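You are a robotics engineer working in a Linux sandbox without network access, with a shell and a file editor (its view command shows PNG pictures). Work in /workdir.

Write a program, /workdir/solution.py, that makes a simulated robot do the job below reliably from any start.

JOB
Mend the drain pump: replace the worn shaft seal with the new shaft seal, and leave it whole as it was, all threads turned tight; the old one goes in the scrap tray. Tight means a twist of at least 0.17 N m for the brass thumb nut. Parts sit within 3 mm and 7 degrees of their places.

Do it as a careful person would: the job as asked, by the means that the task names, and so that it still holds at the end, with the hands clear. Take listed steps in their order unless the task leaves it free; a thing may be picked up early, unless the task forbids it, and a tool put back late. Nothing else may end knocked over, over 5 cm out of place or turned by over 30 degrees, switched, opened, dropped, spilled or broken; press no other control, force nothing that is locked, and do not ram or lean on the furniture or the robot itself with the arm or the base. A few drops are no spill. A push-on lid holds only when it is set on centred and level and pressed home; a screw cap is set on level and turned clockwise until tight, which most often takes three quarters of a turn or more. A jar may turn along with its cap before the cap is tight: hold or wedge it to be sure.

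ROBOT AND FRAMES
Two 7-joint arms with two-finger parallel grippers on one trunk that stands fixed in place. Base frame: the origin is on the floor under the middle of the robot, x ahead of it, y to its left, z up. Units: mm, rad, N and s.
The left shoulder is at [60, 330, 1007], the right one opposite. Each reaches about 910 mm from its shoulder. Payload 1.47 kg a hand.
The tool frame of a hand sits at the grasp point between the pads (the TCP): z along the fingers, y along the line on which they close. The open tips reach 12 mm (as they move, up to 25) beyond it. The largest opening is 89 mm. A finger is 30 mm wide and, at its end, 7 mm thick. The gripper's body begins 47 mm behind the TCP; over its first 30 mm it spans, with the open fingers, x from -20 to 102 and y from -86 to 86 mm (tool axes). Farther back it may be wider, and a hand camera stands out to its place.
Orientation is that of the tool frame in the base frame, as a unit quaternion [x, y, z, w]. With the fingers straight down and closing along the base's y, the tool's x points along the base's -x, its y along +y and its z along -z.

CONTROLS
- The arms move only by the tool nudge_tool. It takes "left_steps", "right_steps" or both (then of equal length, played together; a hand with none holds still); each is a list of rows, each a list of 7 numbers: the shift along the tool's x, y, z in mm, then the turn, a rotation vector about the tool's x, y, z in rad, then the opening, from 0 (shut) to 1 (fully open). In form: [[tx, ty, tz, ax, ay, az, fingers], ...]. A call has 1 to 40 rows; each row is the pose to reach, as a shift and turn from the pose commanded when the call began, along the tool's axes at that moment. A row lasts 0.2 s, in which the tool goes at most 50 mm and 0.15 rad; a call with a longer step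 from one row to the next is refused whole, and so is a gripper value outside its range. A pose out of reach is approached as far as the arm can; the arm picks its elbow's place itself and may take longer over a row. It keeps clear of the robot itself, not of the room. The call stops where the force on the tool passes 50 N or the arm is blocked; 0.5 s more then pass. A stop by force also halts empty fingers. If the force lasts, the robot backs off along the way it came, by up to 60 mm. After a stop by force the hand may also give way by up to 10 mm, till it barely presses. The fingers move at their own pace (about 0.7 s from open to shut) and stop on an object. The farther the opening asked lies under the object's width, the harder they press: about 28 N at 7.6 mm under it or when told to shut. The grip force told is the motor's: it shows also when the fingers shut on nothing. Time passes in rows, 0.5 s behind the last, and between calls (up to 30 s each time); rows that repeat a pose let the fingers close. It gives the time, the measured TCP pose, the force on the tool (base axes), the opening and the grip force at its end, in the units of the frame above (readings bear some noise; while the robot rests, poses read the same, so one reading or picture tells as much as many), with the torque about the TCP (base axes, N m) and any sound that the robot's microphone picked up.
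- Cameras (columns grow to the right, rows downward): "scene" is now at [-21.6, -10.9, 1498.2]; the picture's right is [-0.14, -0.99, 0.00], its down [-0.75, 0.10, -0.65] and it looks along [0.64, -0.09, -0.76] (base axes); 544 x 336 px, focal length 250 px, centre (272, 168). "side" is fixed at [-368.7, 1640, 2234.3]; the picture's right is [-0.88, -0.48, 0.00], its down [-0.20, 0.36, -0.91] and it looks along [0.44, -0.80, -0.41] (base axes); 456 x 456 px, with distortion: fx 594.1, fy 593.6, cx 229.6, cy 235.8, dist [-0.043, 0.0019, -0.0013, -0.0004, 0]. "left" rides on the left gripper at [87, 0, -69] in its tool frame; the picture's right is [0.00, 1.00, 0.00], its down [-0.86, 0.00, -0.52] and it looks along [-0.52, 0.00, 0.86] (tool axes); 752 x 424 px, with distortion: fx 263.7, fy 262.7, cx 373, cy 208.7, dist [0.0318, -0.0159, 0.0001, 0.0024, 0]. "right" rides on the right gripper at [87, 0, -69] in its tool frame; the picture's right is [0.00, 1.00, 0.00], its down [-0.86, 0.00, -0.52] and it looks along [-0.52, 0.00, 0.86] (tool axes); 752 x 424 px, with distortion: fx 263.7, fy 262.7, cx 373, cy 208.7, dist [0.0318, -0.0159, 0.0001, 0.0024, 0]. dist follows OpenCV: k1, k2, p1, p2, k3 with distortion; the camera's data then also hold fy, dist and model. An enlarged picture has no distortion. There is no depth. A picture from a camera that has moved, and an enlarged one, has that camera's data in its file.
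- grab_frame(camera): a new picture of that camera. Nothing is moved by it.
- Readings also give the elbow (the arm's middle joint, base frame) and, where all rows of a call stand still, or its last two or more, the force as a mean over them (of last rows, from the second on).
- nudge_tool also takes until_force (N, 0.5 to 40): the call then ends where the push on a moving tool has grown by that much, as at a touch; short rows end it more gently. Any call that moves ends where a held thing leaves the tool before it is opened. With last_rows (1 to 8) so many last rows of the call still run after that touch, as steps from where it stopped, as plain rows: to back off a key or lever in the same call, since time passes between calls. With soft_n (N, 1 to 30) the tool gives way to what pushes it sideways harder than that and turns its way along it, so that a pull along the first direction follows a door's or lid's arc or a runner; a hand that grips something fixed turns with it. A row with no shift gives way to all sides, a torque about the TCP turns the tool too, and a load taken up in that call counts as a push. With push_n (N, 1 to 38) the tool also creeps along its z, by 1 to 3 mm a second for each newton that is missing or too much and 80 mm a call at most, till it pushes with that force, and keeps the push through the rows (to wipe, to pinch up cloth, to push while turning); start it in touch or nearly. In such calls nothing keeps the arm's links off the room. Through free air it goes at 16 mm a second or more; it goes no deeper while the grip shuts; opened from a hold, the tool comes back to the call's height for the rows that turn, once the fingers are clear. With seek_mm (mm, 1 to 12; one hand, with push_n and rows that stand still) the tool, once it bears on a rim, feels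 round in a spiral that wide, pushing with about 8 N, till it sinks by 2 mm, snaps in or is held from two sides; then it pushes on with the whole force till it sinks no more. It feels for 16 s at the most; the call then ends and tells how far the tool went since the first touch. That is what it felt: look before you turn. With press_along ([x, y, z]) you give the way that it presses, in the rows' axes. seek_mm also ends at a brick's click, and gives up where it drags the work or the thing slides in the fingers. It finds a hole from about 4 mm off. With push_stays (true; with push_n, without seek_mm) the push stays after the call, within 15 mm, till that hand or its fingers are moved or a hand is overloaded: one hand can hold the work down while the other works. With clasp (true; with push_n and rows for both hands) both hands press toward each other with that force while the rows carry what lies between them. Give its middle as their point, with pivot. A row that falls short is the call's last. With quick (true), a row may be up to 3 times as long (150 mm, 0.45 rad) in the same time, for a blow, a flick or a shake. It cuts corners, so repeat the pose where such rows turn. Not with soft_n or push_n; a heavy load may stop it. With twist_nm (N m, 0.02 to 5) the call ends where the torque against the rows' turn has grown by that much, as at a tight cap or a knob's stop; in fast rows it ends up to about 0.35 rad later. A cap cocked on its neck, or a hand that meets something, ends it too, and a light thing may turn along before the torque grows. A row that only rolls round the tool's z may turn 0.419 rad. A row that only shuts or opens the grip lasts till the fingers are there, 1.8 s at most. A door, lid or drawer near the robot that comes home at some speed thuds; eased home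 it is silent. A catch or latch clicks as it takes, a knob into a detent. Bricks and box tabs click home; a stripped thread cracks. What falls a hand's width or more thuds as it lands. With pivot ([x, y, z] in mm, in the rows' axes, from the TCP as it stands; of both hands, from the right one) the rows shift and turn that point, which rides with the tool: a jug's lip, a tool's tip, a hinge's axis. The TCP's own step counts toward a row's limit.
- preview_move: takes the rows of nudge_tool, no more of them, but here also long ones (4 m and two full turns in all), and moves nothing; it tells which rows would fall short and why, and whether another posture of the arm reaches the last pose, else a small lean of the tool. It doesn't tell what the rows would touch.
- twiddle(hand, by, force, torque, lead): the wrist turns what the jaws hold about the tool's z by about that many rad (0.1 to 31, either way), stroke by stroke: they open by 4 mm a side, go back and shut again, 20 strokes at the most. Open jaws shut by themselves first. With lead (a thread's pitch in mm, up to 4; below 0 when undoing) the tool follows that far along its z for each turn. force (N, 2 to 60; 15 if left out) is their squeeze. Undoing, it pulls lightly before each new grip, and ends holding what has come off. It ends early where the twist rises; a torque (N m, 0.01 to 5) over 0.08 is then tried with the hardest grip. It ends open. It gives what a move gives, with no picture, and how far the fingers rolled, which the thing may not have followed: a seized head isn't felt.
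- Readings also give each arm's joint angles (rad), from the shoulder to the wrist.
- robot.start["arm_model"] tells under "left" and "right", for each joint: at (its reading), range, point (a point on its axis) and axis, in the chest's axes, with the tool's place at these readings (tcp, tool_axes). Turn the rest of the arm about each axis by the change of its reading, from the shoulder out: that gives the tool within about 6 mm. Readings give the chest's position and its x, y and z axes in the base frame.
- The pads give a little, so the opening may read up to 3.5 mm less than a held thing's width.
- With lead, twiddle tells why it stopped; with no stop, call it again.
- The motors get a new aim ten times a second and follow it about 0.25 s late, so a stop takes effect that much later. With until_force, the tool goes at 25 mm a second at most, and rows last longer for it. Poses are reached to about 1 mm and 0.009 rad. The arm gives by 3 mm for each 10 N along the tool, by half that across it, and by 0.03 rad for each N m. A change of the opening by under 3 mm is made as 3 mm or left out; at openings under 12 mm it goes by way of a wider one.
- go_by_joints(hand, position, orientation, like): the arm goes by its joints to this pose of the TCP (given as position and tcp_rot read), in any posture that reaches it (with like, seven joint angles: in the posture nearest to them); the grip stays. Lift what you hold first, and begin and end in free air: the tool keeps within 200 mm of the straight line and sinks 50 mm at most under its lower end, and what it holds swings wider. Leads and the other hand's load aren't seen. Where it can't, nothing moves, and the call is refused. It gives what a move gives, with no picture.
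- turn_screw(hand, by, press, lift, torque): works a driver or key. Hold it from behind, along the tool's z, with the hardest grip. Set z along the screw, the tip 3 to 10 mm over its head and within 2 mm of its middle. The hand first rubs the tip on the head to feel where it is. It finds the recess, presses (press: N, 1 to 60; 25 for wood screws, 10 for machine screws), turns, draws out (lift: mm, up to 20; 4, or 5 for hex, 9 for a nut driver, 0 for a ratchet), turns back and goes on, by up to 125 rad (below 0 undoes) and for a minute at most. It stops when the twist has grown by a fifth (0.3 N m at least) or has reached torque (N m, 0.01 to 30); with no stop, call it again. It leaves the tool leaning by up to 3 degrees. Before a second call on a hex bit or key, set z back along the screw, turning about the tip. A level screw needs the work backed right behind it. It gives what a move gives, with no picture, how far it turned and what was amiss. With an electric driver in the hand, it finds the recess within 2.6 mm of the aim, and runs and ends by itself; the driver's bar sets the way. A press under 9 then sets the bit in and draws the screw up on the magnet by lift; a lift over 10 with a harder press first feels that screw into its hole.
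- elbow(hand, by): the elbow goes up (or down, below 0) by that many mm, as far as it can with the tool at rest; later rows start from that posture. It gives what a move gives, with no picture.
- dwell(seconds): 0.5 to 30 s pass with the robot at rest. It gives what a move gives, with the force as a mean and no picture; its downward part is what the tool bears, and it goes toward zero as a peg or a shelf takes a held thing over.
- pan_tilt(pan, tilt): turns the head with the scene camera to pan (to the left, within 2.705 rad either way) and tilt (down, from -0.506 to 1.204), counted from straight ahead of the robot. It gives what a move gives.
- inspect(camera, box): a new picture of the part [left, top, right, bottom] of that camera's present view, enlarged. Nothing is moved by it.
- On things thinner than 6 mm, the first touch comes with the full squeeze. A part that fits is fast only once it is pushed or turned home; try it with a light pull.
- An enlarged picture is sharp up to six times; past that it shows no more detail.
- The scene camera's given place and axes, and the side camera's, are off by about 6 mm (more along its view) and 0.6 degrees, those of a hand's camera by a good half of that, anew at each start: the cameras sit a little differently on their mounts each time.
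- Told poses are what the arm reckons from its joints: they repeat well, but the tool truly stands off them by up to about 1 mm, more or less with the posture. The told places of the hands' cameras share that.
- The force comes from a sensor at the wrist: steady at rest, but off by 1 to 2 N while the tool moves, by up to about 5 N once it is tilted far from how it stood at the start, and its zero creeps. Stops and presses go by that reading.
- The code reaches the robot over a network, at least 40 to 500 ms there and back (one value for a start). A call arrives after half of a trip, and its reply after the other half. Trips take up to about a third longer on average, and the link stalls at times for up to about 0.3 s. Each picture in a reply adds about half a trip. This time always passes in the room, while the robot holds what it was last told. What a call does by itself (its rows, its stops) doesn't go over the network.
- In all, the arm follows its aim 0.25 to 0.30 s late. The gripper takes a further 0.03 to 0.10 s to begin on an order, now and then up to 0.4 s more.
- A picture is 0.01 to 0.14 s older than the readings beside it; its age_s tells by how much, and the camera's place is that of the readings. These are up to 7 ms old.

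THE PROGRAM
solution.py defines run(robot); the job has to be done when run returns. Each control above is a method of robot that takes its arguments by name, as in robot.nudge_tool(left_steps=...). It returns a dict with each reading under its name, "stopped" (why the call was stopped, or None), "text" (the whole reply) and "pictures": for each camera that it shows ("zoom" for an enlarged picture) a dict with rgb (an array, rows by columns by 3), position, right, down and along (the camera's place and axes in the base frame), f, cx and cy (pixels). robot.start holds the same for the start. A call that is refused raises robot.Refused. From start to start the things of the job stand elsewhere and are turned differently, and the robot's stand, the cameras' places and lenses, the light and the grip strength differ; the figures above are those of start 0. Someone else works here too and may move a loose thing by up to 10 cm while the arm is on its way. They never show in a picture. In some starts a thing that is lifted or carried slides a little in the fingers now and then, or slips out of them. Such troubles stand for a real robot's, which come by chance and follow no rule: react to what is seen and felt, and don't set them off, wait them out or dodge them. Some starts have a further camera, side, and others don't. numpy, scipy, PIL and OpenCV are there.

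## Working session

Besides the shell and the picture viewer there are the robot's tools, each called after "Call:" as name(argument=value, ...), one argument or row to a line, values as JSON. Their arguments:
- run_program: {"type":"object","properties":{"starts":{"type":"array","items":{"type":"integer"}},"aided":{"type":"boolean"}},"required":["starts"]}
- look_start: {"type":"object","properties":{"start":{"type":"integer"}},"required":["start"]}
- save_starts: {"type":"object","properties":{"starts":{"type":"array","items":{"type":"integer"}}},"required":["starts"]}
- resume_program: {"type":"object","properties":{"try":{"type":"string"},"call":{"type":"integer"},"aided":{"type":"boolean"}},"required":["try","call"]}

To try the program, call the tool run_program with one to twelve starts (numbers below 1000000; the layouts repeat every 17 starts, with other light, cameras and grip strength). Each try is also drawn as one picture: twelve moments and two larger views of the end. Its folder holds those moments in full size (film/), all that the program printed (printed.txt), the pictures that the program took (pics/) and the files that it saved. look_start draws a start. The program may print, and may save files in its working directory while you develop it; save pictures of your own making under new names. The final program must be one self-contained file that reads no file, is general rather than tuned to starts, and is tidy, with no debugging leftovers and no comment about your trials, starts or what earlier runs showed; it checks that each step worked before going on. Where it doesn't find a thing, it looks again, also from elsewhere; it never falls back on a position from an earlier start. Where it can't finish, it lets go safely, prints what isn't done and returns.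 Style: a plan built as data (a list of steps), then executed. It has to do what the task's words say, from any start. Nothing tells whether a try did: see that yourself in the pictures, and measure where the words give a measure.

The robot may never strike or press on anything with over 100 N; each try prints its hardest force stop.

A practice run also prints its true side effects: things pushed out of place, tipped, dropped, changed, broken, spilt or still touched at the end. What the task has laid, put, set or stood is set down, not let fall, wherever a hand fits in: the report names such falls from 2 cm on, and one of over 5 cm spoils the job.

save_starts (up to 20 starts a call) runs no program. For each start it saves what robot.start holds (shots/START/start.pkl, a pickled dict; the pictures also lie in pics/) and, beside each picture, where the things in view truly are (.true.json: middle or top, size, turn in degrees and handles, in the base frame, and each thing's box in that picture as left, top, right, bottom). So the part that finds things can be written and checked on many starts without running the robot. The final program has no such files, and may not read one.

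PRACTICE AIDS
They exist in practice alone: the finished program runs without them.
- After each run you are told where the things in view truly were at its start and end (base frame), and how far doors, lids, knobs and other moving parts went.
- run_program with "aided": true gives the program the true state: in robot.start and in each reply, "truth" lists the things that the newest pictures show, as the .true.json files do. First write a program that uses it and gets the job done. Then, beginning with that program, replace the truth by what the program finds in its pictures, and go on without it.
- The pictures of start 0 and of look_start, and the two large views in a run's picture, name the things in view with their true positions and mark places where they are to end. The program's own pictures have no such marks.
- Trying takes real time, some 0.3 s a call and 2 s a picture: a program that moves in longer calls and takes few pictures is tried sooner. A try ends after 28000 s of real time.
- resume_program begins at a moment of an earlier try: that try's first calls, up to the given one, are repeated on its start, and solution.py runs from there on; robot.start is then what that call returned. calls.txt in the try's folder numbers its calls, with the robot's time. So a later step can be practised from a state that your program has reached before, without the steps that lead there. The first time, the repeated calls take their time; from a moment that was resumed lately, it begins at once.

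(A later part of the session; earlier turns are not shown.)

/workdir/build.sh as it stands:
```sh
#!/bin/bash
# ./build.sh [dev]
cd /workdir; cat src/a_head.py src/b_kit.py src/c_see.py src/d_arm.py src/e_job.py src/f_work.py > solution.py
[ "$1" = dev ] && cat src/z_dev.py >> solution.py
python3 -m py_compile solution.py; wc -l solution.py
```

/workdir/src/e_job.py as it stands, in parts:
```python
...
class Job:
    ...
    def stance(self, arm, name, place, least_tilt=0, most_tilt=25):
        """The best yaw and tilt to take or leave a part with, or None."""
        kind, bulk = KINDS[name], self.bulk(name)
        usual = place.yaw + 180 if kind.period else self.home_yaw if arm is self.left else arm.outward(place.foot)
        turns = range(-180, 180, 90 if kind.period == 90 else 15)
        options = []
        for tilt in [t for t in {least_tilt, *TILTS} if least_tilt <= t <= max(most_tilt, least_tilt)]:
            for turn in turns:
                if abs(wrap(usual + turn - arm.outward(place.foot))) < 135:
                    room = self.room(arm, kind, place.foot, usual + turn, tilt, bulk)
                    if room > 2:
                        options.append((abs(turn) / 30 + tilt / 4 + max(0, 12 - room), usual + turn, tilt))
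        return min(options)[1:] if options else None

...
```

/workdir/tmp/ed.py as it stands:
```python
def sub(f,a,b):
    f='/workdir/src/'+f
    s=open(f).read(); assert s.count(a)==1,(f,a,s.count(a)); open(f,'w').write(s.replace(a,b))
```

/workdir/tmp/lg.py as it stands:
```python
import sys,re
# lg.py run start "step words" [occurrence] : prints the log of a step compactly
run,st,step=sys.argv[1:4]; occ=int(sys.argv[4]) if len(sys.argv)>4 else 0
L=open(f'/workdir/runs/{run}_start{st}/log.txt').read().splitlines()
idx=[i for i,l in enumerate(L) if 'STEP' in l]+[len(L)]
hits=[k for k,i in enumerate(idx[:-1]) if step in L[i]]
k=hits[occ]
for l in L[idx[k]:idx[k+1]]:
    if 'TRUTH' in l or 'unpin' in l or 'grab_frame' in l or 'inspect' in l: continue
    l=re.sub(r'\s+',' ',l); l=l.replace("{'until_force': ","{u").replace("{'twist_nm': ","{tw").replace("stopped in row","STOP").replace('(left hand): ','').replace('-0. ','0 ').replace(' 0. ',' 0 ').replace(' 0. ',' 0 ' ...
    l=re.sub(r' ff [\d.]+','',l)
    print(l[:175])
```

View /workdir/runs/027_start23/film.png

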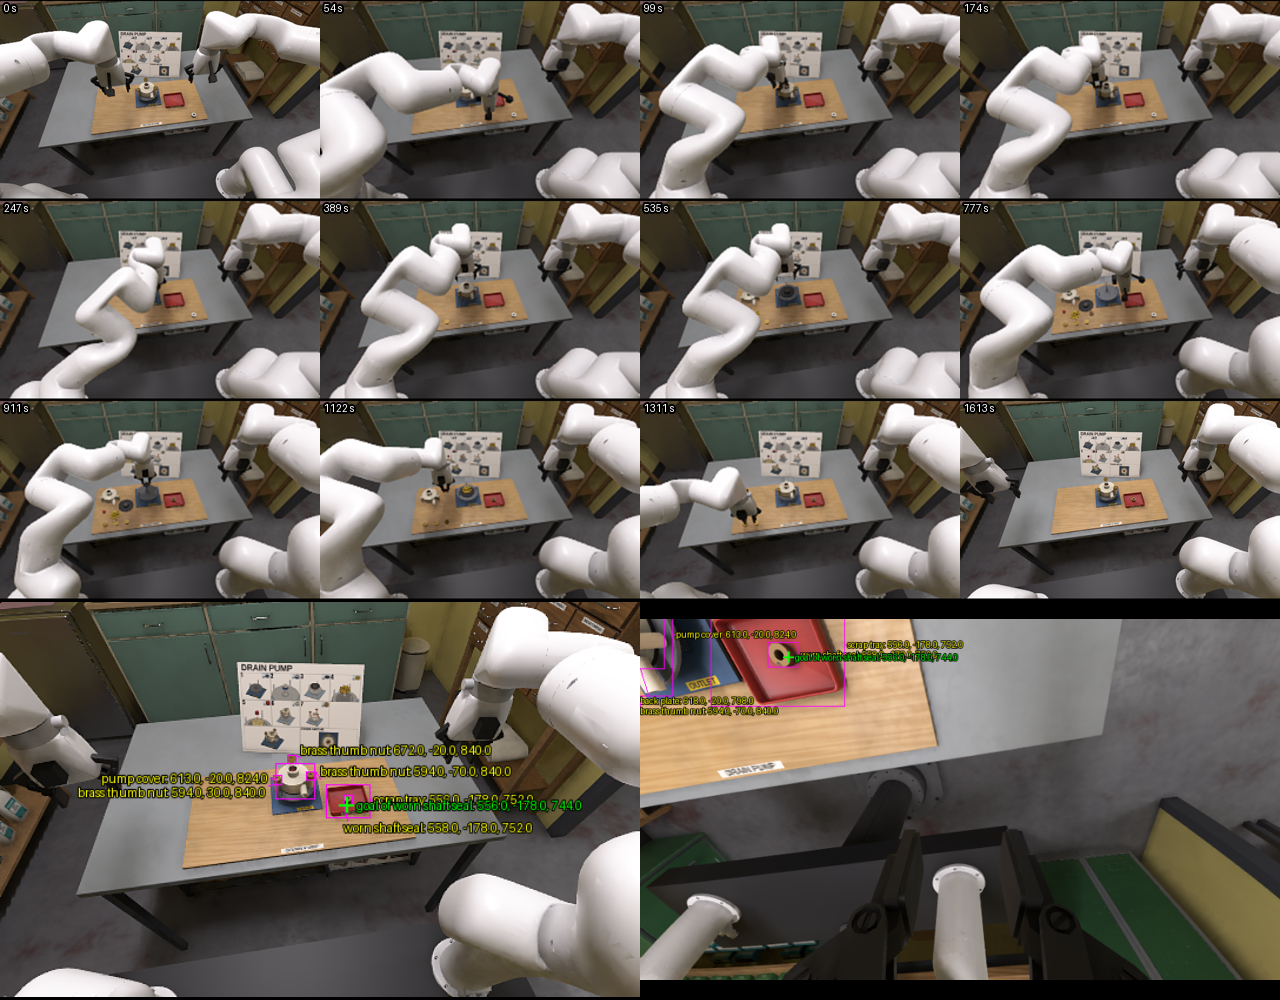

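```bash
cd /workdir; for s in 17 18 24 21 15; do echo "== $s"; grep -E "> grip left back plate|free_spot.*back plate" runs/027_start$s/log.txt | cut -c1-200; done; cat src/c_see.py
```

```text
== 17
  675.2 > grip left back plate Place([666.19  30.5  788.3 ],0.44) 180.44 0
  698.5 < free_spot left back plate (((180.44,-0.11))) = ([615.12 170.12 740.3 ],180.44)
 1163.2 > grip left back plate Place([615.   171.58 740.3 ],0.00) 210.51 0
== 18
  662.6 > grip left back plate Place([714.68 128.97 787.3 ],0.03) 180.03 0
  680.0 < free_spot left back plate (((180.03,0.30))) = ([664.59 268.95 739.3 ],180.03)
 1094.3 > grip left back plate Place([665.32 268.76 739.3 ],0.00) 209.94 0
== 24
  643.3 > grip left back plate Place([715.33 131.81 788.1 ],0.45) 180.45 0
  661.6 < free_spot left back plate (((180.45,0.03))) = ([664.24 271.42 740.1 ],180.45)
  894.8 > grip left back plate Place([664.6  271.51 740.1 ],0.00) 210.53 0
== 21
  537.9 > grip left back plate Place([616.57 129.98 788.2 ],-0.46) 179.54 0
  555.3 < free_spot left back plate (((179.54,0.03))) = ([567.69 270.37 740.2 ],179.54)
  765.4 > grip left back plate Place([568.3  270.02 740.2 ],0.00) 209.46 0
== 15
  903.1 > grip left back plate Place([715.5  80.4 788. ],0.21) 180.21 5
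  922.0 < free_spot left back plate (((180.21,4.88))) = ([664.97 220.21 740.  ],180.21)
 1161.1 > grip left back plate Place([665.23 219.8  740.  ],0.00) 180.14 5

# ---------------------------------------------------------------- seeing

LENS = np.array([0.0, -38.3, -104.2])   # a hand camera's place from the TCP, in its own axes


class View:
    """A picture with its camera. A hand camera is placed from its hand's TCP and mounting error."""

    def __init__(self, picture, tcp=None, mount=np.zeros(6)):
        self.picture, self.tcp = picture, tcp
        self.rgb = np.asarray(picture["rgb"], np.float32)
        self.origin, self.axes = self.camera(mount)
        r, g, b = np.moveaxis(self.rgb, 2, 0)
        tan = self.rgb[(r > 1.35 * b) & (g > 0.7 * r) & (r > 90)]
        self.wood = np.median(tan, axis=0) if len(tan) else np.array([210.0, 170.0, 120.0])

    def camera(self, mount):
        axes = np.array([self.picture[k] for k in ("right", "down", "along")], float)
        if self.tcp is None:
            return np.array(self.picture["position"], float), axes
        twist = Rotation.from_rotvec(mount[3:] @ axes, degrees=True)
        return self.tcp + (LENS + mount[:3]) @ axes, twist.apply(axes)

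    def pixels(self, points):
        c = (points - self.origin) @ self.axes.T
        depth = np.maximum(c[..., 2], 1.0)
        x, y = np.clip(c[..., 0] / depth, -2, 2), np.clip(c[..., 1] / depth, -2, 2)
        k1, k2, p1, p2, k3 = self.picture.get("dist", np.zeros(5))
        r2 = x * x + y * y
        radial = 1 + r2 * (k1 + r2 * (k2 + r2 * k3))
        u = x * radial + 2 * p1 * x * y + p2 * (r2 + 2 * x * x)
        v = y * radial + p1 * (r2 + 2 * y * y) + 2 * p2 * x * y
        f = self.picture["f"]
        return u * f + self.picture["cx"], v * self.picture.get("fy", f) + self.picture["cy"]

    def ray(self, u, v):
        f = self.picture["f"]
        matrix = np.array([[f, 0, self.picture["cx"]], [0, self.picture.get("fy", f), self.picture["cy"]], [0, 0, 1]])
        x, y = cv2.undistortPoints(np.array([[[u, v]]], float), matrix,
                                   np.array(self.picture.get("dist", np.zeros(5)), float))[0, 0]
        return unit(np.array([x, y, 1]) @ self.axes)

    def colours(self, points):
        """The colour seen at each point of a 2-D array of points; NaN outside."""
        u, v = self.pixels(points)
        return cv2.remap(self.rgb, (u - 0.5).astype(np.float32), (v - 0.5).astype(np.float32),
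                         cv2.INTER_LINEAR, borderValue=(np.nan,) * 3)

    def plan(self, middle, half, step):
        """The level square round middle as if seen from above, indexed [x, y]."""
        ticks = np.arange(-half, half + 1) * step
        x, y = np.meshgrid(ticks, ticks, indexing="ij")
        return self.colours(np.dstack([x, y, np.zeros_like(x)]) + middle)


def posed(outline, place, view):
    """The points and normals of an outline that the camera can see at a place."""
    points = place.foot + spun(place.yaw).apply(outline[:, :3])
    normals = spun(place.yaw).apply(outline[:, 3:6])
    facing = np.sum((view.origin - points) * normals, axis=1) > 15
    seen = facing | (outline[:, 6] == 0)
    return points[seen], normals[seen]


def edges_near(view, points, normals, reach, tangents=None):
    """For each point, how far along its normal the picture's edge lies, and how clear it is."""
    ticks = np.linspace(-reach, reach, 17)
    line = points[:, None] + ticks[:, None] * normals[:, None]
    across = (np.cross(UP, normals) if tangents is None else tangents)[:, None]
    profile = np.mean([view.colours(line + s * across) for s in (-0.5, 0, 0.5)], axis=0)
    slope = np.linalg.norm(np.gradient(profile, ticks, axis=1), axis=2)
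    slope[np.isnan(slope).any(axis=1)] = 0
    k = 1 + np.argmax((slope * np.exp(-(ticks / reach) ** 2))[:, 1:-1], axis=1)
    before, peak, after = (slope[np.arange(len(k)), k + i] for i in (-1, 0, 1))
    shift = np.clip(0.5 * (after - before) / np.maximum(2 * peak - before - after, 1e-6), -1, 1)
    clear = (peak >= before) & (peak >= after)
    return ticks[k] + shift * reach / 8, clear * peak ** 2 / (peak ** 2 + 12.0 ** 2)


def best_change(design, offsets, clarity, reach, damping):
    """The change of place that explains most edge offsets, and which of them it explains."""
    change = np.zeros(design.shape[1])
    for _ in range(5):
        weighted = design.T * clarity / (1 + ((offsets - design @ change) / (reach / 4)) ** 2)
        change = np.linalg.solve(weighted @ design + damping * np.eye(len(change)), weighted @ offsets)
    return change, clarity * (np.abs(offsets - design @ change) < 0.7)


def fit(view, outline, place, turns=False, rises=False):
    """Settle an outline on the picture's edges; gives the place and the share that fits."""
    for reach in (4.0, 4.0, 3.0) * rises + (3.0, 2.0, 1.5, 1.2):
        points, normals = posed(outline, place, view)
        offsets, clarity = edges_near(view, points, normals, reach)
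        rays = points - view.origin
        parallax = -np.sum(rays * normals, axis=1) / rays[:, 2]
        lever = np.cross(points - place.foot, normals)[:, 2] * np.radians(1)
        design = np.column_stack([normals[:, :2], parallax * rises, lever * turns])
        change, matches = best_change(design, offsets, clarity, reach, 0.003)
        place = Place(place.foot + change[:3], place.yaw + change[3])
    return place, float(matches.mean())


def search(view, outline, near, radius, yaws, count=1):
    """The places within radius of near where the outline meets most edges, best first."""
    step = 0.5 if radius <= 15 else 1.0 if radius <= 200 else 2.0
    inner = int(radius / step)
    margin = int(np.linalg.norm(outline[:, :2], axis=1).max() / step) + 2
    size = 2 * inner + 1
    strength = {}
    for z in np.unique(outline[:, 2]):
        plan = cv2.GaussianBlur(view.plan(near + z * UP, inner + margin, step), (5, 5), 0.7 / min(step, 1))
        gx, gy = (np.nan_to_num(g) for g in np.gradient(plan, step, axis=(0, 1)))
        xx, xy, yy = (np.einsum("ijk,ijk->ij", a, b) for a, b in ((gx, gx), (gx, gy), (gy, gy)))
        slopes = [np.sqrt(np.abs(c * c * xx + 2 * c * s * xy + s * s * yy))
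                  for c, s, _ in (heading(22.5 * i).tolist() for i in range(8))]
        slopes = [s / (s + 10) for s in slopes]
        strength[z] = [slopes[i] - 0.7 * slopes[i - 4] for i in range(8)]
    best, best_yaw = np.full((size, size), -1.0), np.zeros((size, size))
    for yaw in yaws:
        points, normals = posed(outline, Place(near, yaw), view)
        score = np.zeros((size, size), np.float32)
        for point, normal in zip(points - near, normals):
            i, j = np.round(point[:2] / step).astype(int) + margin
            level = min(strength, key=lambda z: abs(z - point[2]))
            score += strength[level][round(bearing(normal) / 22.5) % 8][i:i + size, j:j + size]
        score /= len(points)
        best_yaw[score > best] = yaw
        best = np.maximum(best, score)
    places = []
    for _ in range(count):
        i, j = np.unravel_index(np.argmax(best), best.shape)
        places.append(Place(near + np.array([i - inner, j - inner, 0]) * step, best_yaw[i, j]))
        cv2.circle(best, (int(j), int(i)), int(8 / step), -1.0, -1)
    return places


def spot_upright(view, kind, near):
    """An upright part close to a place in a picture, and the share of it that fits."""
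    yaws = near.yaw + np.arange(-kind.period / 2, kind.period / 2, 1.5) if kind.period else [0.0]
    return fit(view, kind.outline, search(view, kind.outline, near.foot, 14, yaws)[0], kind.period > 0)


def patches(view, kind, near):
    """Rays to the patches of a picture that have a kind's colour and about its size."""
    size = kind.girth * view.picture["f"] / max((near - view.origin) @ view.axes[2], 100)
    smooth = cv2.GaussianBlur(view.rgb, (0, 0), min(size / 12, 2))
    around = cv2.medianBlur(view.rgb.astype(np.uint8), min(2 * int(3 * size) + 1, 255))
    stands_out = (np.abs(smooth - around).max(axis=2) > 18) | (not kind.small)
    mask = kind.colour(*np.moveaxis(smooth / view.wood, 2, 0)) & stands_out
    disc = cv2.getStructuringElement(cv2.MORPH_ELLIPSE, (2 * int(size / 8) + 1,) * 2)
    mask = cv2.morphologyEx(cv2.morphologyEx(mask.astype(np.uint8), cv2.MORPH_CLOSE, disc), cv2.MORPH_OPEN, disc)
    rays = []
    for contour in cv2.findContours(mask, cv2.RETR_EXTERNAL, cv2.CHAIN_APPROX_SIMPLE)[0]:
        moments = cv2.moments(cv2.convexHull(contour))
        if moments["m00"] > 0.3 * size ** 2 and 0.45 < cv2.minEnclosingCircle(contour)[1] / size < 2.2:
            rays.append(view.ray(moments["m10"] / moments["m00"] + 0.5, moments["m01"] / moments["m00"] + 0.5))
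    return rays


def sightings(views, kind, near):
    """The points at which two pictures both show such a patch, the nearest first."""
    first, second = views
    points = []
    for p, q in product(patches(first, kind, near), patches(second, kind, near)):
        s, t = np.linalg.lstsq(np.column_stack([p, -q]), second.origin - first.origin, rcond=None)[0]
        a, b = first.origin + s * p, second.origin + t * q
        if np.linalg.norm(a - b) < 4 + 0.4 * kind.girth:
            points.append((a + b) / 2)
    return sorted(points, key=lambda point: np.linalg.norm(point - near))


def visible_edges(kind, pose, eye):
    """Points on the edges of a part that can be seen from eye, and the edges' directions."""
    foot, tubes = kind.along(pose, 0), np.array(kind.tubes, float)
    side = unit(np.cross(pose.axis, eye - foot))
    front = np.cross(side, pose.axis)
    points, tangents = [], []
    rims = [rim for tube in kind.tubes for rim in product(tube[:2], tube[2:])]
    for r, z in (rim for rim in rims if rims.count(rim) == 1):
        angles = np.linspace(0, 2 * np.pi, int(min(3 * r, 48)), endpoint=False)[:, None]
        points.append(z * pose.axis + r * (np.cos(angles) * front + np.sin(angles) * side))
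        tangents.append(np.cos(angles) * side - np.sin(angles) * front)
    for _, radius, low, high in tubes:
        cosine = radius / max((eye - foot) @ front, radius)
        levels = np.arange(low + 1, high, max(2, (high - low) / 8))[:, None]
        for sine in np.sqrt(1 - cosine ** 2) * np.array([-1, 1]):
            points.append(levels * pose.axis + radius * (cosine * front + sine * side))
            tangents.append(np.tile(pose.axis, (len(levels), 1)))
    points, tangents = np.vstack(points), np.vstack(tangents)
    sight = points[:, None] + np.geomspace(0.6, 2.2 * kind.girth, 14)[:, None] * unit(eye - foot - points)[:, None]
    z = (sight @ pose.axis)[..., None]
    r = np.linalg.norm(sight - z * pose.axis, axis=2, keepdims=True)
    inside = (r > tubes[:, 0] + 0.1) & (r < tubes[:, 1] - 0.1) & (z >= tubes[:, 2]) & (z <= tubes[:, 3])
    seen = ~inside.any(axis=(1, 2))
    return foot + points[seen], tangents[seen]


def fit_pose(views, kind, pose, reaches):
    """Settle a part, lying any way, on the edges of several pictures; gives its pose and the matches."""
    for reach in reaches:
        terms = []
        for view in views:
            points, tangents = visible_edges(kind, pose, view.origin)
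            normals = unit(np.cross(tangents, view.origin - points))
            design = np.hstack([normals, np.cross(points - pose.middle, normals) / kind.girth])
            terms.append((design, *edges_near(view, points, normals, reach, tangents)))
        change, matches = best_change(*map(np.concatenate, zip(*terms)), reach, 0.05)
        pose = Pose(pose.middle + change[:3], Rotation.from_rotvec(change[3:] / kind.girth).apply(pose.axis))
    return pose, matches


def spot_pose(views, kind, middle):
    """The pose near a point that explains most edges, and the share of it that fits."""
    def best(poses, reaches, count):
        fits = [fit_pose(views, kind, pose, reaches) for pose in poses]
        return sorted(fits, key=lambda f: -np.sum(f[1] - 0.45))[:count]

    wide = (kind.girth / 13) ** 0.7 * np.array([5, 4, 3])
    axes = [np.sqrt(1 - z * z) * heading(137.5 * i) + z * UP for i, z in enumerate(np.linspace(-1, 1, 80))]
    poses = [pose for pose, _ in best([Pose(middle, axis) for axis in axes], wide, 12)]
    poses += [Pose(pose.middle + shift * pose.axis, -pose.axis) for pose in poses[:5] for shift in (-5, 0, 5)]
    pose, matches = best(poses, (wide[2], wide[2], 2, 2, 1.5, 1.2), 1)[0]
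    return pose, float(matches.mean())


def spot_pump(view, middle, heights):
    """The whole pump in a wide picture, trying the board at several heights."""
    fits = []
    for z in heights:
        for drum in search(view, PUMP_DRUM, at_height(middle, z), 260, [0.0], 2):
            if fit(view, PUMP_DRUM, drum, rises=True)[1] > 0.35:
                guess = search(view, WHOLE_PUMP, drum.foot, 16, np.arange(-180, 180, 4))[0]
                fits.append(fit(view, WHOLE_PUMP, guess, turns=True, rises=True))
    return max(fits, key=lambda f: f[1], default=(None, 0.0))


def spot_tray(view, near, radius):
    """The red tray's place, and the share of it that shows."""
    plan = cv2.GaussianBlur(view.plan(near + 0.75 * TRAY_RIM * UP, radius, 1.0), (5, 5), 1.0)
    red = (plan[..., 0] > 1.7 * plan[..., 1] + 5).astype(np.uint8)
    blobs = cv2.findContours(red, cv2.RETR_EXTERNAL, cv2.CHAIN_APPROX_SIMPLE)[0]
    if not blobs:
        return None, 0.0
    blob = max(blobs, key=cv2.contourArea)
    corners = cv2.boxPoints(cv2.minAreaRect(blob))[:, ::-1] - radius
    long_side = max(corners[1] - corners[0], corners[2] - corners[1], key=np.linalg.norm)
    place = Place(near + [*corners.mean(axis=0), 0], bearing(long_side))
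    return place, cv2.contourArea(cv2.convexHull(blob)) / np.prod(TRAY_SIZE)


def calibrate(views, place):
    """The camera's mounting error and the pump's place that reconcile views from several sides."""
    mount = np.zeros(6)
    places = [fit(v, WHOLE_PUMP, search(v, WHOLE_PUMP, place.foot, 20, [place.yaw])[0], True, True)[0]
              for v in views]
    for reach in (2.0, 2.0, 1.5, 1.2):
        edges = []
        for view, seen_at in zip(views, places):
            points, normals = posed(WHOLE_PUMP, seen_at, view)
            offsets, clarity = edges_near(view, points, normals, reach)
            rays = (points + offsets[:, None] * normals - view.origin) @ view.axes.T
            back = spun(-seen_at.yaw)
            edges.append((view, rays, back.apply(points - seen_at.foot), back.apply(normals), clarity))

        def misfit(x, scale):
            foot, misses = at_height(x[6:8], place.foot[2]), [x[:3] / 20, x[3:6] / 0.8]
            for view, rays, own, normals, clarity in edges:
                origin, axes = view.camera(x[:6])
                rays, points = rays @ axes, foot + spun(x[8]).apply(own)
                hits = origin + rays * ((points[:, 2] - origin[2]) / rays[:, 2])[:, None]
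                miss = clarity * np.sum((hits - points) * spun(x[8]).apply(normals), axis=1)
                misses.append(np.sign(miss) * scale * np.sqrt(np.log1p((miss / scale) ** 2)))
            return np.concatenate(misses)

        x = np.concatenate([mount, place.foot[:2], [place.yaw]])
        for scale in (1.5, 0.3):
            x = least_squares(misfit, x, args=[scale]).x
        mount, place = x[:6], Place(at_height(x[6:8], place.foot[2]), x[8])
        views = [View(v.picture, v.tcp, mount) for v in views]
        places = [place] * len(views)
    return mount, place, min(fit(v, WHOLE_PUMP, place)[1] for v in views)
```

```bash
cd /workdir/tmp && cat > p46.py <<'EOF'
from ed import sub
sub('c_see.py',"1.5) if kind.period else [0.0]","1.5) if kind.period else [near.yaw]")
sub('e_job.py',"""        options = []
        for tilt in [t for t in {least_tilt""","""        turn_cost = 1 / 3 if name == "back plate" else 1 / 30   # the plate ends turned as it is taken
        options = []
        for tilt in [t for t in {least_tilt""")
sub('e_job.py',"options.append((abs(turn) / 30 + tilt / 4","options.append((abs(turn) * turn_cost + tilt / 4")
EOF
cat ed.py; python3 p46.py; cd /workdir; ./build.sh dev; for s in 0 1 2 3 4 5 6 7 8 9 10 11 12 13 14 15 16; do python3 tmp/mock.py $s | grep -v "stands up" | tr '\n' ' '; grep -E "> grip left back plate" tmp/mock/$s/log.txt | tail -1 | awk '{print $(NF-1), $NF}'; done; awk 'length>120{print FILENAME": "FNR}' src/[a-f]*.py
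```

```text
def sub(f,a,b):
    f='/workdir/src/'+f
    s=open(f).read(); assert s.count(a)==1,(f,a,s.count(a)); open(f,'w').write(s.replace(a,b))
1713 solution.py
The pump is mended. 0 sim 1446 s nudges 778 calls 885 cpu 2 off: {} worn-tray [-0. -0.  4.] 180.00 5
The pump is mended. 1 sim 1432 s nudges 786 calls 891 cpu 2 off: {} worn-tray [-0. -0.  4.] 180.00 5
ROLL right 172.47559452306197 call 359 ROLL right 174.82255537119025 call 359 ROLL right 174.82255537119025 call 359 ROLL right 172.47559452306197 call 431 ROLL right 174.82255537119025 call 431 ROLL right 174.82255537119025 call 431 The pump is mended. 2 sim 1533 s nudges 859 calls 966 cpu 2 off: {} worn-tray [-0.  0.  4.] 180.00 5
The pump is mended. 3 sim 1338 s nudges 700 calls 805 cpu 2 off: {} worn-tray [-0.  0.  4.] 180.00 5
The pump is mended. 4 sim 1339 s nudges 701 calls 806 cpu 2 off: {} worn-tray [0. 0. 4.] 180.00 5
The pump is mended. 5 sim 1339 s nudges 701 calls 806 cpu 2 off: {} worn-tray [ 0. -0.  4.] 180.00 5
ROLL right 172.72413459901549 call 287 ROLL right 172.72413459901549 call 287 ROLL right 172.72413459901549 call 358 ROLL right 172.72413459901549 call 358 The pump is mended. 6 sim 1372 s nudges 717 calls 824 cpu 2 off: {} worn-tray [-0.  0.  4.] 180.00 5
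The pump is mended. 7 sim 1432 s nudges 787 calls 892 cpu 2 off: {} worn-tray [ 0. -0.  4.] 180.00 5
The pump is mended. 8 sim 1338 s nudges 700 calls 805 cpu 2 off: {} worn-tray [0. 0. 4.] 180.00 5
The pump is mended. 9 sim 1475 s nudges 808 calls 913 cpu 2 off: {} worn-tray [-0. -0.  4.] 180.00 5
The pump is mended. 10 sim 1338 s nudges 700 calls 805 cpu 2 off: {} worn-tray [0. 0. 4.] 180.00 5
The pump is mended. 11 sim 1338 s nudges 700 calls 805 cpu 2 off: {} worn-tray [ 0. -0.  4.] 180.00 5
The pump is mended. 12 sim 1448 s nudges 779 calls 886 cpu 2 off: {} worn-tray [-0.  0.  4.] 180.00 5
The pump is mended. 13 sim 1470 s nudges 806 calls 913 cpu 2 off: {} worn-tray [ 0. -0.  4.] 180.00 5
The pump is mended. 14 sim 1338 s nudges 700 calls 805 cpu 2 off: {} worn-tray [ 0. -0.  4.] 180.00 5
The pump is mended. 15 sim 1500 s nudges 825 calls 932 cpu 2 off: {} worn-tray [ 0. -0.  4.] 180.00 5
The pump is mended. 16 sim 1341 s nudges 700 calls 805 cpu 2 off: {} worn-tray [0. 0. 4.] 180.00 5
```

```bash
cd /workdir; python3 tmp/lg.py 027 24 "tighten far nut" | tail -22 | cut -c1-150; python3 tmp/lg.py 027 16 "tighten left nut" | tail -14 | cut -c1-150
```

```text
 1535.2 < fit locate_pump from Place([716.63 131.61 740.1],0.57) by [0.14 0.13 0] -0.03 share 0.52
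 1535.2 < pump Place([716.78 131.74 740.1],0.54)
 1535.2 < nut_stroke far nut = (15,50)
 1535.2 > grip left far nut Place([771.78 132.26 832.1],0.54) 164.49 15
 1537.5 #986 l 4 [63.8 -1.84 32.89 -0.04 0.26 0.28 0.38] p [765.7 134. 891.4] F [-0.13 -0.06 1.07] Tz -0.02 w 34.3 RF -0 roll -3 q [20 47 -8 66 7 53] 
 1538.6 #987 l 2 [-1.23 0.02 4.4 0 0 0 0.38] p [765.9 133.9 886.3] F [-0.13 -0.36 1.17] Tz 0.0 w 34.3 RF -1 roll -3 q [20 47 -8 66 7 52] 
 1539.9 #988 l 3 [0. 0 0 0 0 0 0.38] p [765.9 134. 886.5] F [-0.21 -0.21 1.18] Tz -0.01 w 34.3 RF -1 roll -3 q [20 47 -8 66 7 52] 
 1541.8 #989 l 6 [-6.27 0.01 23.08 0 0 0 0.38] {u'6'} p [765.6 133.9 862.4] F [0.08 -0.05 -0.11] Tz -0.02 w 34.3 RF -0 roll -3 q [20 49 -8 68 7 49] 
 1543.5 #990 l 3 [0. 0 0 0 0 0 0.] p [765.6 133.8 862.8] F [0.19 -0.13 0.2] Tz 0.12 w 24.7 RF -1 roll -3 q [20 48 -8 68 7 49] 
 1543.5 < grip left far nut Place([771.78 132.26 832.1],0.54) 164.49 15 = True
 1544.8 #991 l 2 [0 0.01 0 0 0 0 0.38] p [765.6 134. 862.5] F [0.08 0.15 0.19] Tz -0.02 w 33.6 RF -0 roll -3 q [20 48 -8 68 7 49] 
 1546.6 #992 l 4 [2.05 4.8 0.55 0.22 0 -0.81 0.14] {'quick': 'True'} p [765.7 128.5 862.4] F [-3.82 -0.15 0.29] Tz 0.06 w 24.7 RF -1 roll 48 q [30 56 
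 1548.0 #993 l 3 [0.14 -1.34 0.04 -0.05 0 0.2 0] {'quick': 'False'} p [766.1 130. 862.2] F [1.68 -0.35 -0.41] Tz 0.19 w 24.0 RF -0 roll 36 q [29 53 -1
 1549.2 #994 l 3 [0.14 -1.34 0.04 -0.05 0 0.2 0] {'quick': 'False'} p [765.4 131.1 862.3] F [0.08 0.05 -0.01] Tz 0.34 w 24.5 RF -1 roll 24 q [27 51 -1
 1551.3 #995 l 3 [0.14 -1.34 0.04 -0.05 0 0.2 0] {'quick': 'False'} p [765.3 132.3 862.3] F [-0.42 0.85 -0.71] Tz 0.16 w 24.7 RF -1 roll 9 q [25 49 -1
 1552.6 #996 l 3 [0.14 -1.34 0.04 -0.05 0 0.2 0] {'quick': 'False'} p [765.5 133.5 862.3] F [0.98 0.25 -1.31] Tz 0.16 w 24.5 RF -1 roll -4 q [21 48 -9
 1553.9 #997 l 3 [0.14 -1.34 0.04 -0.05 0 0.2 0] {'quick': 'False'} p [766.3 134.6 862.7] F [-0.42 0.65 -0.91] Tz 0.22 w 24.7 RF -1 roll -17 q [17 49 
 1555.4 #998 l 3 [0.14 -1.34 0.04 -0.05 0 0.2 0] {'quick': 'False'} p [767.2 135.6 863.] F [-0.02 0.75 -0.81] Tz 0.08 w 24.7 RF -1 roll -30 q [14 50 0
 1556.7 #999 l 3 [0.14 -1.34 0.04 -0.05 0 0.2 0] {'quick': 'False'} p [767.8 136.6 863.2] F [0.48 1.05 -0.71] Tz 0.3 w 24.5 RF -1 roll -42 q [11 52 3 
 1558.8 #1000 l 2 [0 0.01 -0.03 0 0 0 0.38] p [767.7 136.6 863.] F [-0.02 0.15 -0.01] Tz -0.02 w 33.6 RF -1 roll -43 q [11 52 3 61 8 56] 
 1559.9 #1001 l 2 [1.22 3.72 0.33 0.16 0 -0.61 0.38] {'quick': 'True'} p [765.3 133.9 863.] F [0.48 0.05 -0.01] Tz -0.03 w 33.6 RF -1 roll -4 q [20 48
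 1561.2 #1002 l 2 [7.36 0.01 -27.42 0 0 0 0.38] p [765.2 133.6 891.6] F [0.18 0.05 -0.01] Tz -0.02 w 33.6 RF -1 roll -4 q [21 47 -8 66 7 53] 
 1388.8 #873 l 3 [0. 0 0 0 0 0 0.] p [640.7 131. 858.8] F [0.16 0.25 0.34] Tz 0.14 w 24.4 RF 1 roll -3 q [26 34 -9 89 6 58] 
 1388.8 < grip left left nut Place([640.54 131.11 831.1],-0.07) 161.11 0 = True
 1389.8 #874 l 2 [0 0 0 0 0 0 0.38] p [640.7 130.9 858.8] F [0.1 -0.07 0.26] Tz 0.01 w 34.5 RF 1 roll -3 q [26 34 -9 89 6 58] 
 1391.9 #875 l 4 [0 0 0 0 0 -0.9 0.14] p [641.2 131. 859.] F [1.5 0.23 1.36] Tz 0.05 w 24.9 RF 1 roll 45 q [33 35 -18 88 12 59] 
 1393.2 #876 l 3 [0. 0 0 0 0 0.21 0] p [640.5 130.6 858.7] F [1.2 0.23 0.26] Tz 0.08 w 24.9 RF 1 roll 34 q [31 35 -15 88 10 58] 
 1394.4 #877 l 3 [0. 0 0 0 0 0.21 0] p [640.5 130.8 858.2] F [-1.6 0.73 0.46] Tz 0.4 w 24.4 RF 1 roll 23 q [29 34 -13 88 9 58] 
 1396.5 #878 l 3 [0. 0 0 0 0 0.21 0] p [640.3 131. 857.4] F [1.1 -0.17 -2.24] Tz 0.05 w 24.9 RF 1 roll 12 q [27 34 -11 88 7 58] 
 1397.8 #879 l 3 [0. 0 0 0 0 0.21 0] p [641. 130.8 857.5] F [0.9 -0.37 -2.54] Tz 0.2 w 24.4 RF 1 roll -0 q [27 34 -11 88 7 58] 
 1399.1 #880 l 3 [0. 0 0 0 0 0.21 0] p [640.6 131. 857.5] F [-0.3 -0.37 -3.24] Tz 0.24 w 24.9 RF 1 roll -11 q [25 34 -8 88 6 58] 
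 1400.3 #881 l 3 [0. 0 0 0 0 0.21 0] p [640.7 131. 857.5] F [0.3 -0.17 -3.34] Tz 0.15 w 24.9 RF 1 roll -23 q [24 34 -6 88 4 58] 
 1401.6 #882 l 3 [0. 0 0 0 0 0.21 0] p [640.8 131. 857.6] F [-0.2 -0.27 -2.84] Tz 0.37 w 24.4 RF 1 roll -33 q [22 34 -4 88 3 58] 
 1404.1 #883 l 2 [-0.06 0 0.05 0 0 0 0.38] p [640.7 131. 858.3] F [0.5 0.33 -0.34] Tz 0.0 w 34.5 RF 1 roll -34 q [22 34 -4 88 3 58] 
 1405.2 #884 l 2 [0 0 0 0 0 -0.59 0.38] p [640.6 131. 858.2] F [0.2 0.53 -0.04] Tz 0.0 w 34.5 RF 1 roll -2 q [26 34 -9 88 6 58] 
 1406.4 #885 l 2 [0 0.01 -31.56 0 0 0 0.38] p [640.2 131.5 890.1] F [0.3 0.33 -0.04] Tz 0.0 w 34.5 RF 1 roll -2 q [26 32 -9 86 6 62] 
```

```bash
cd /workdir; ./build.sh && grep -c "_log\|truth\|open(" solution.py; cp solution.py tmp/clean_v1.py; mkdir -p tmp/src_v1 && cp src/*.py tmp/src_v1/
```

```text
1654 solution.py
0
```

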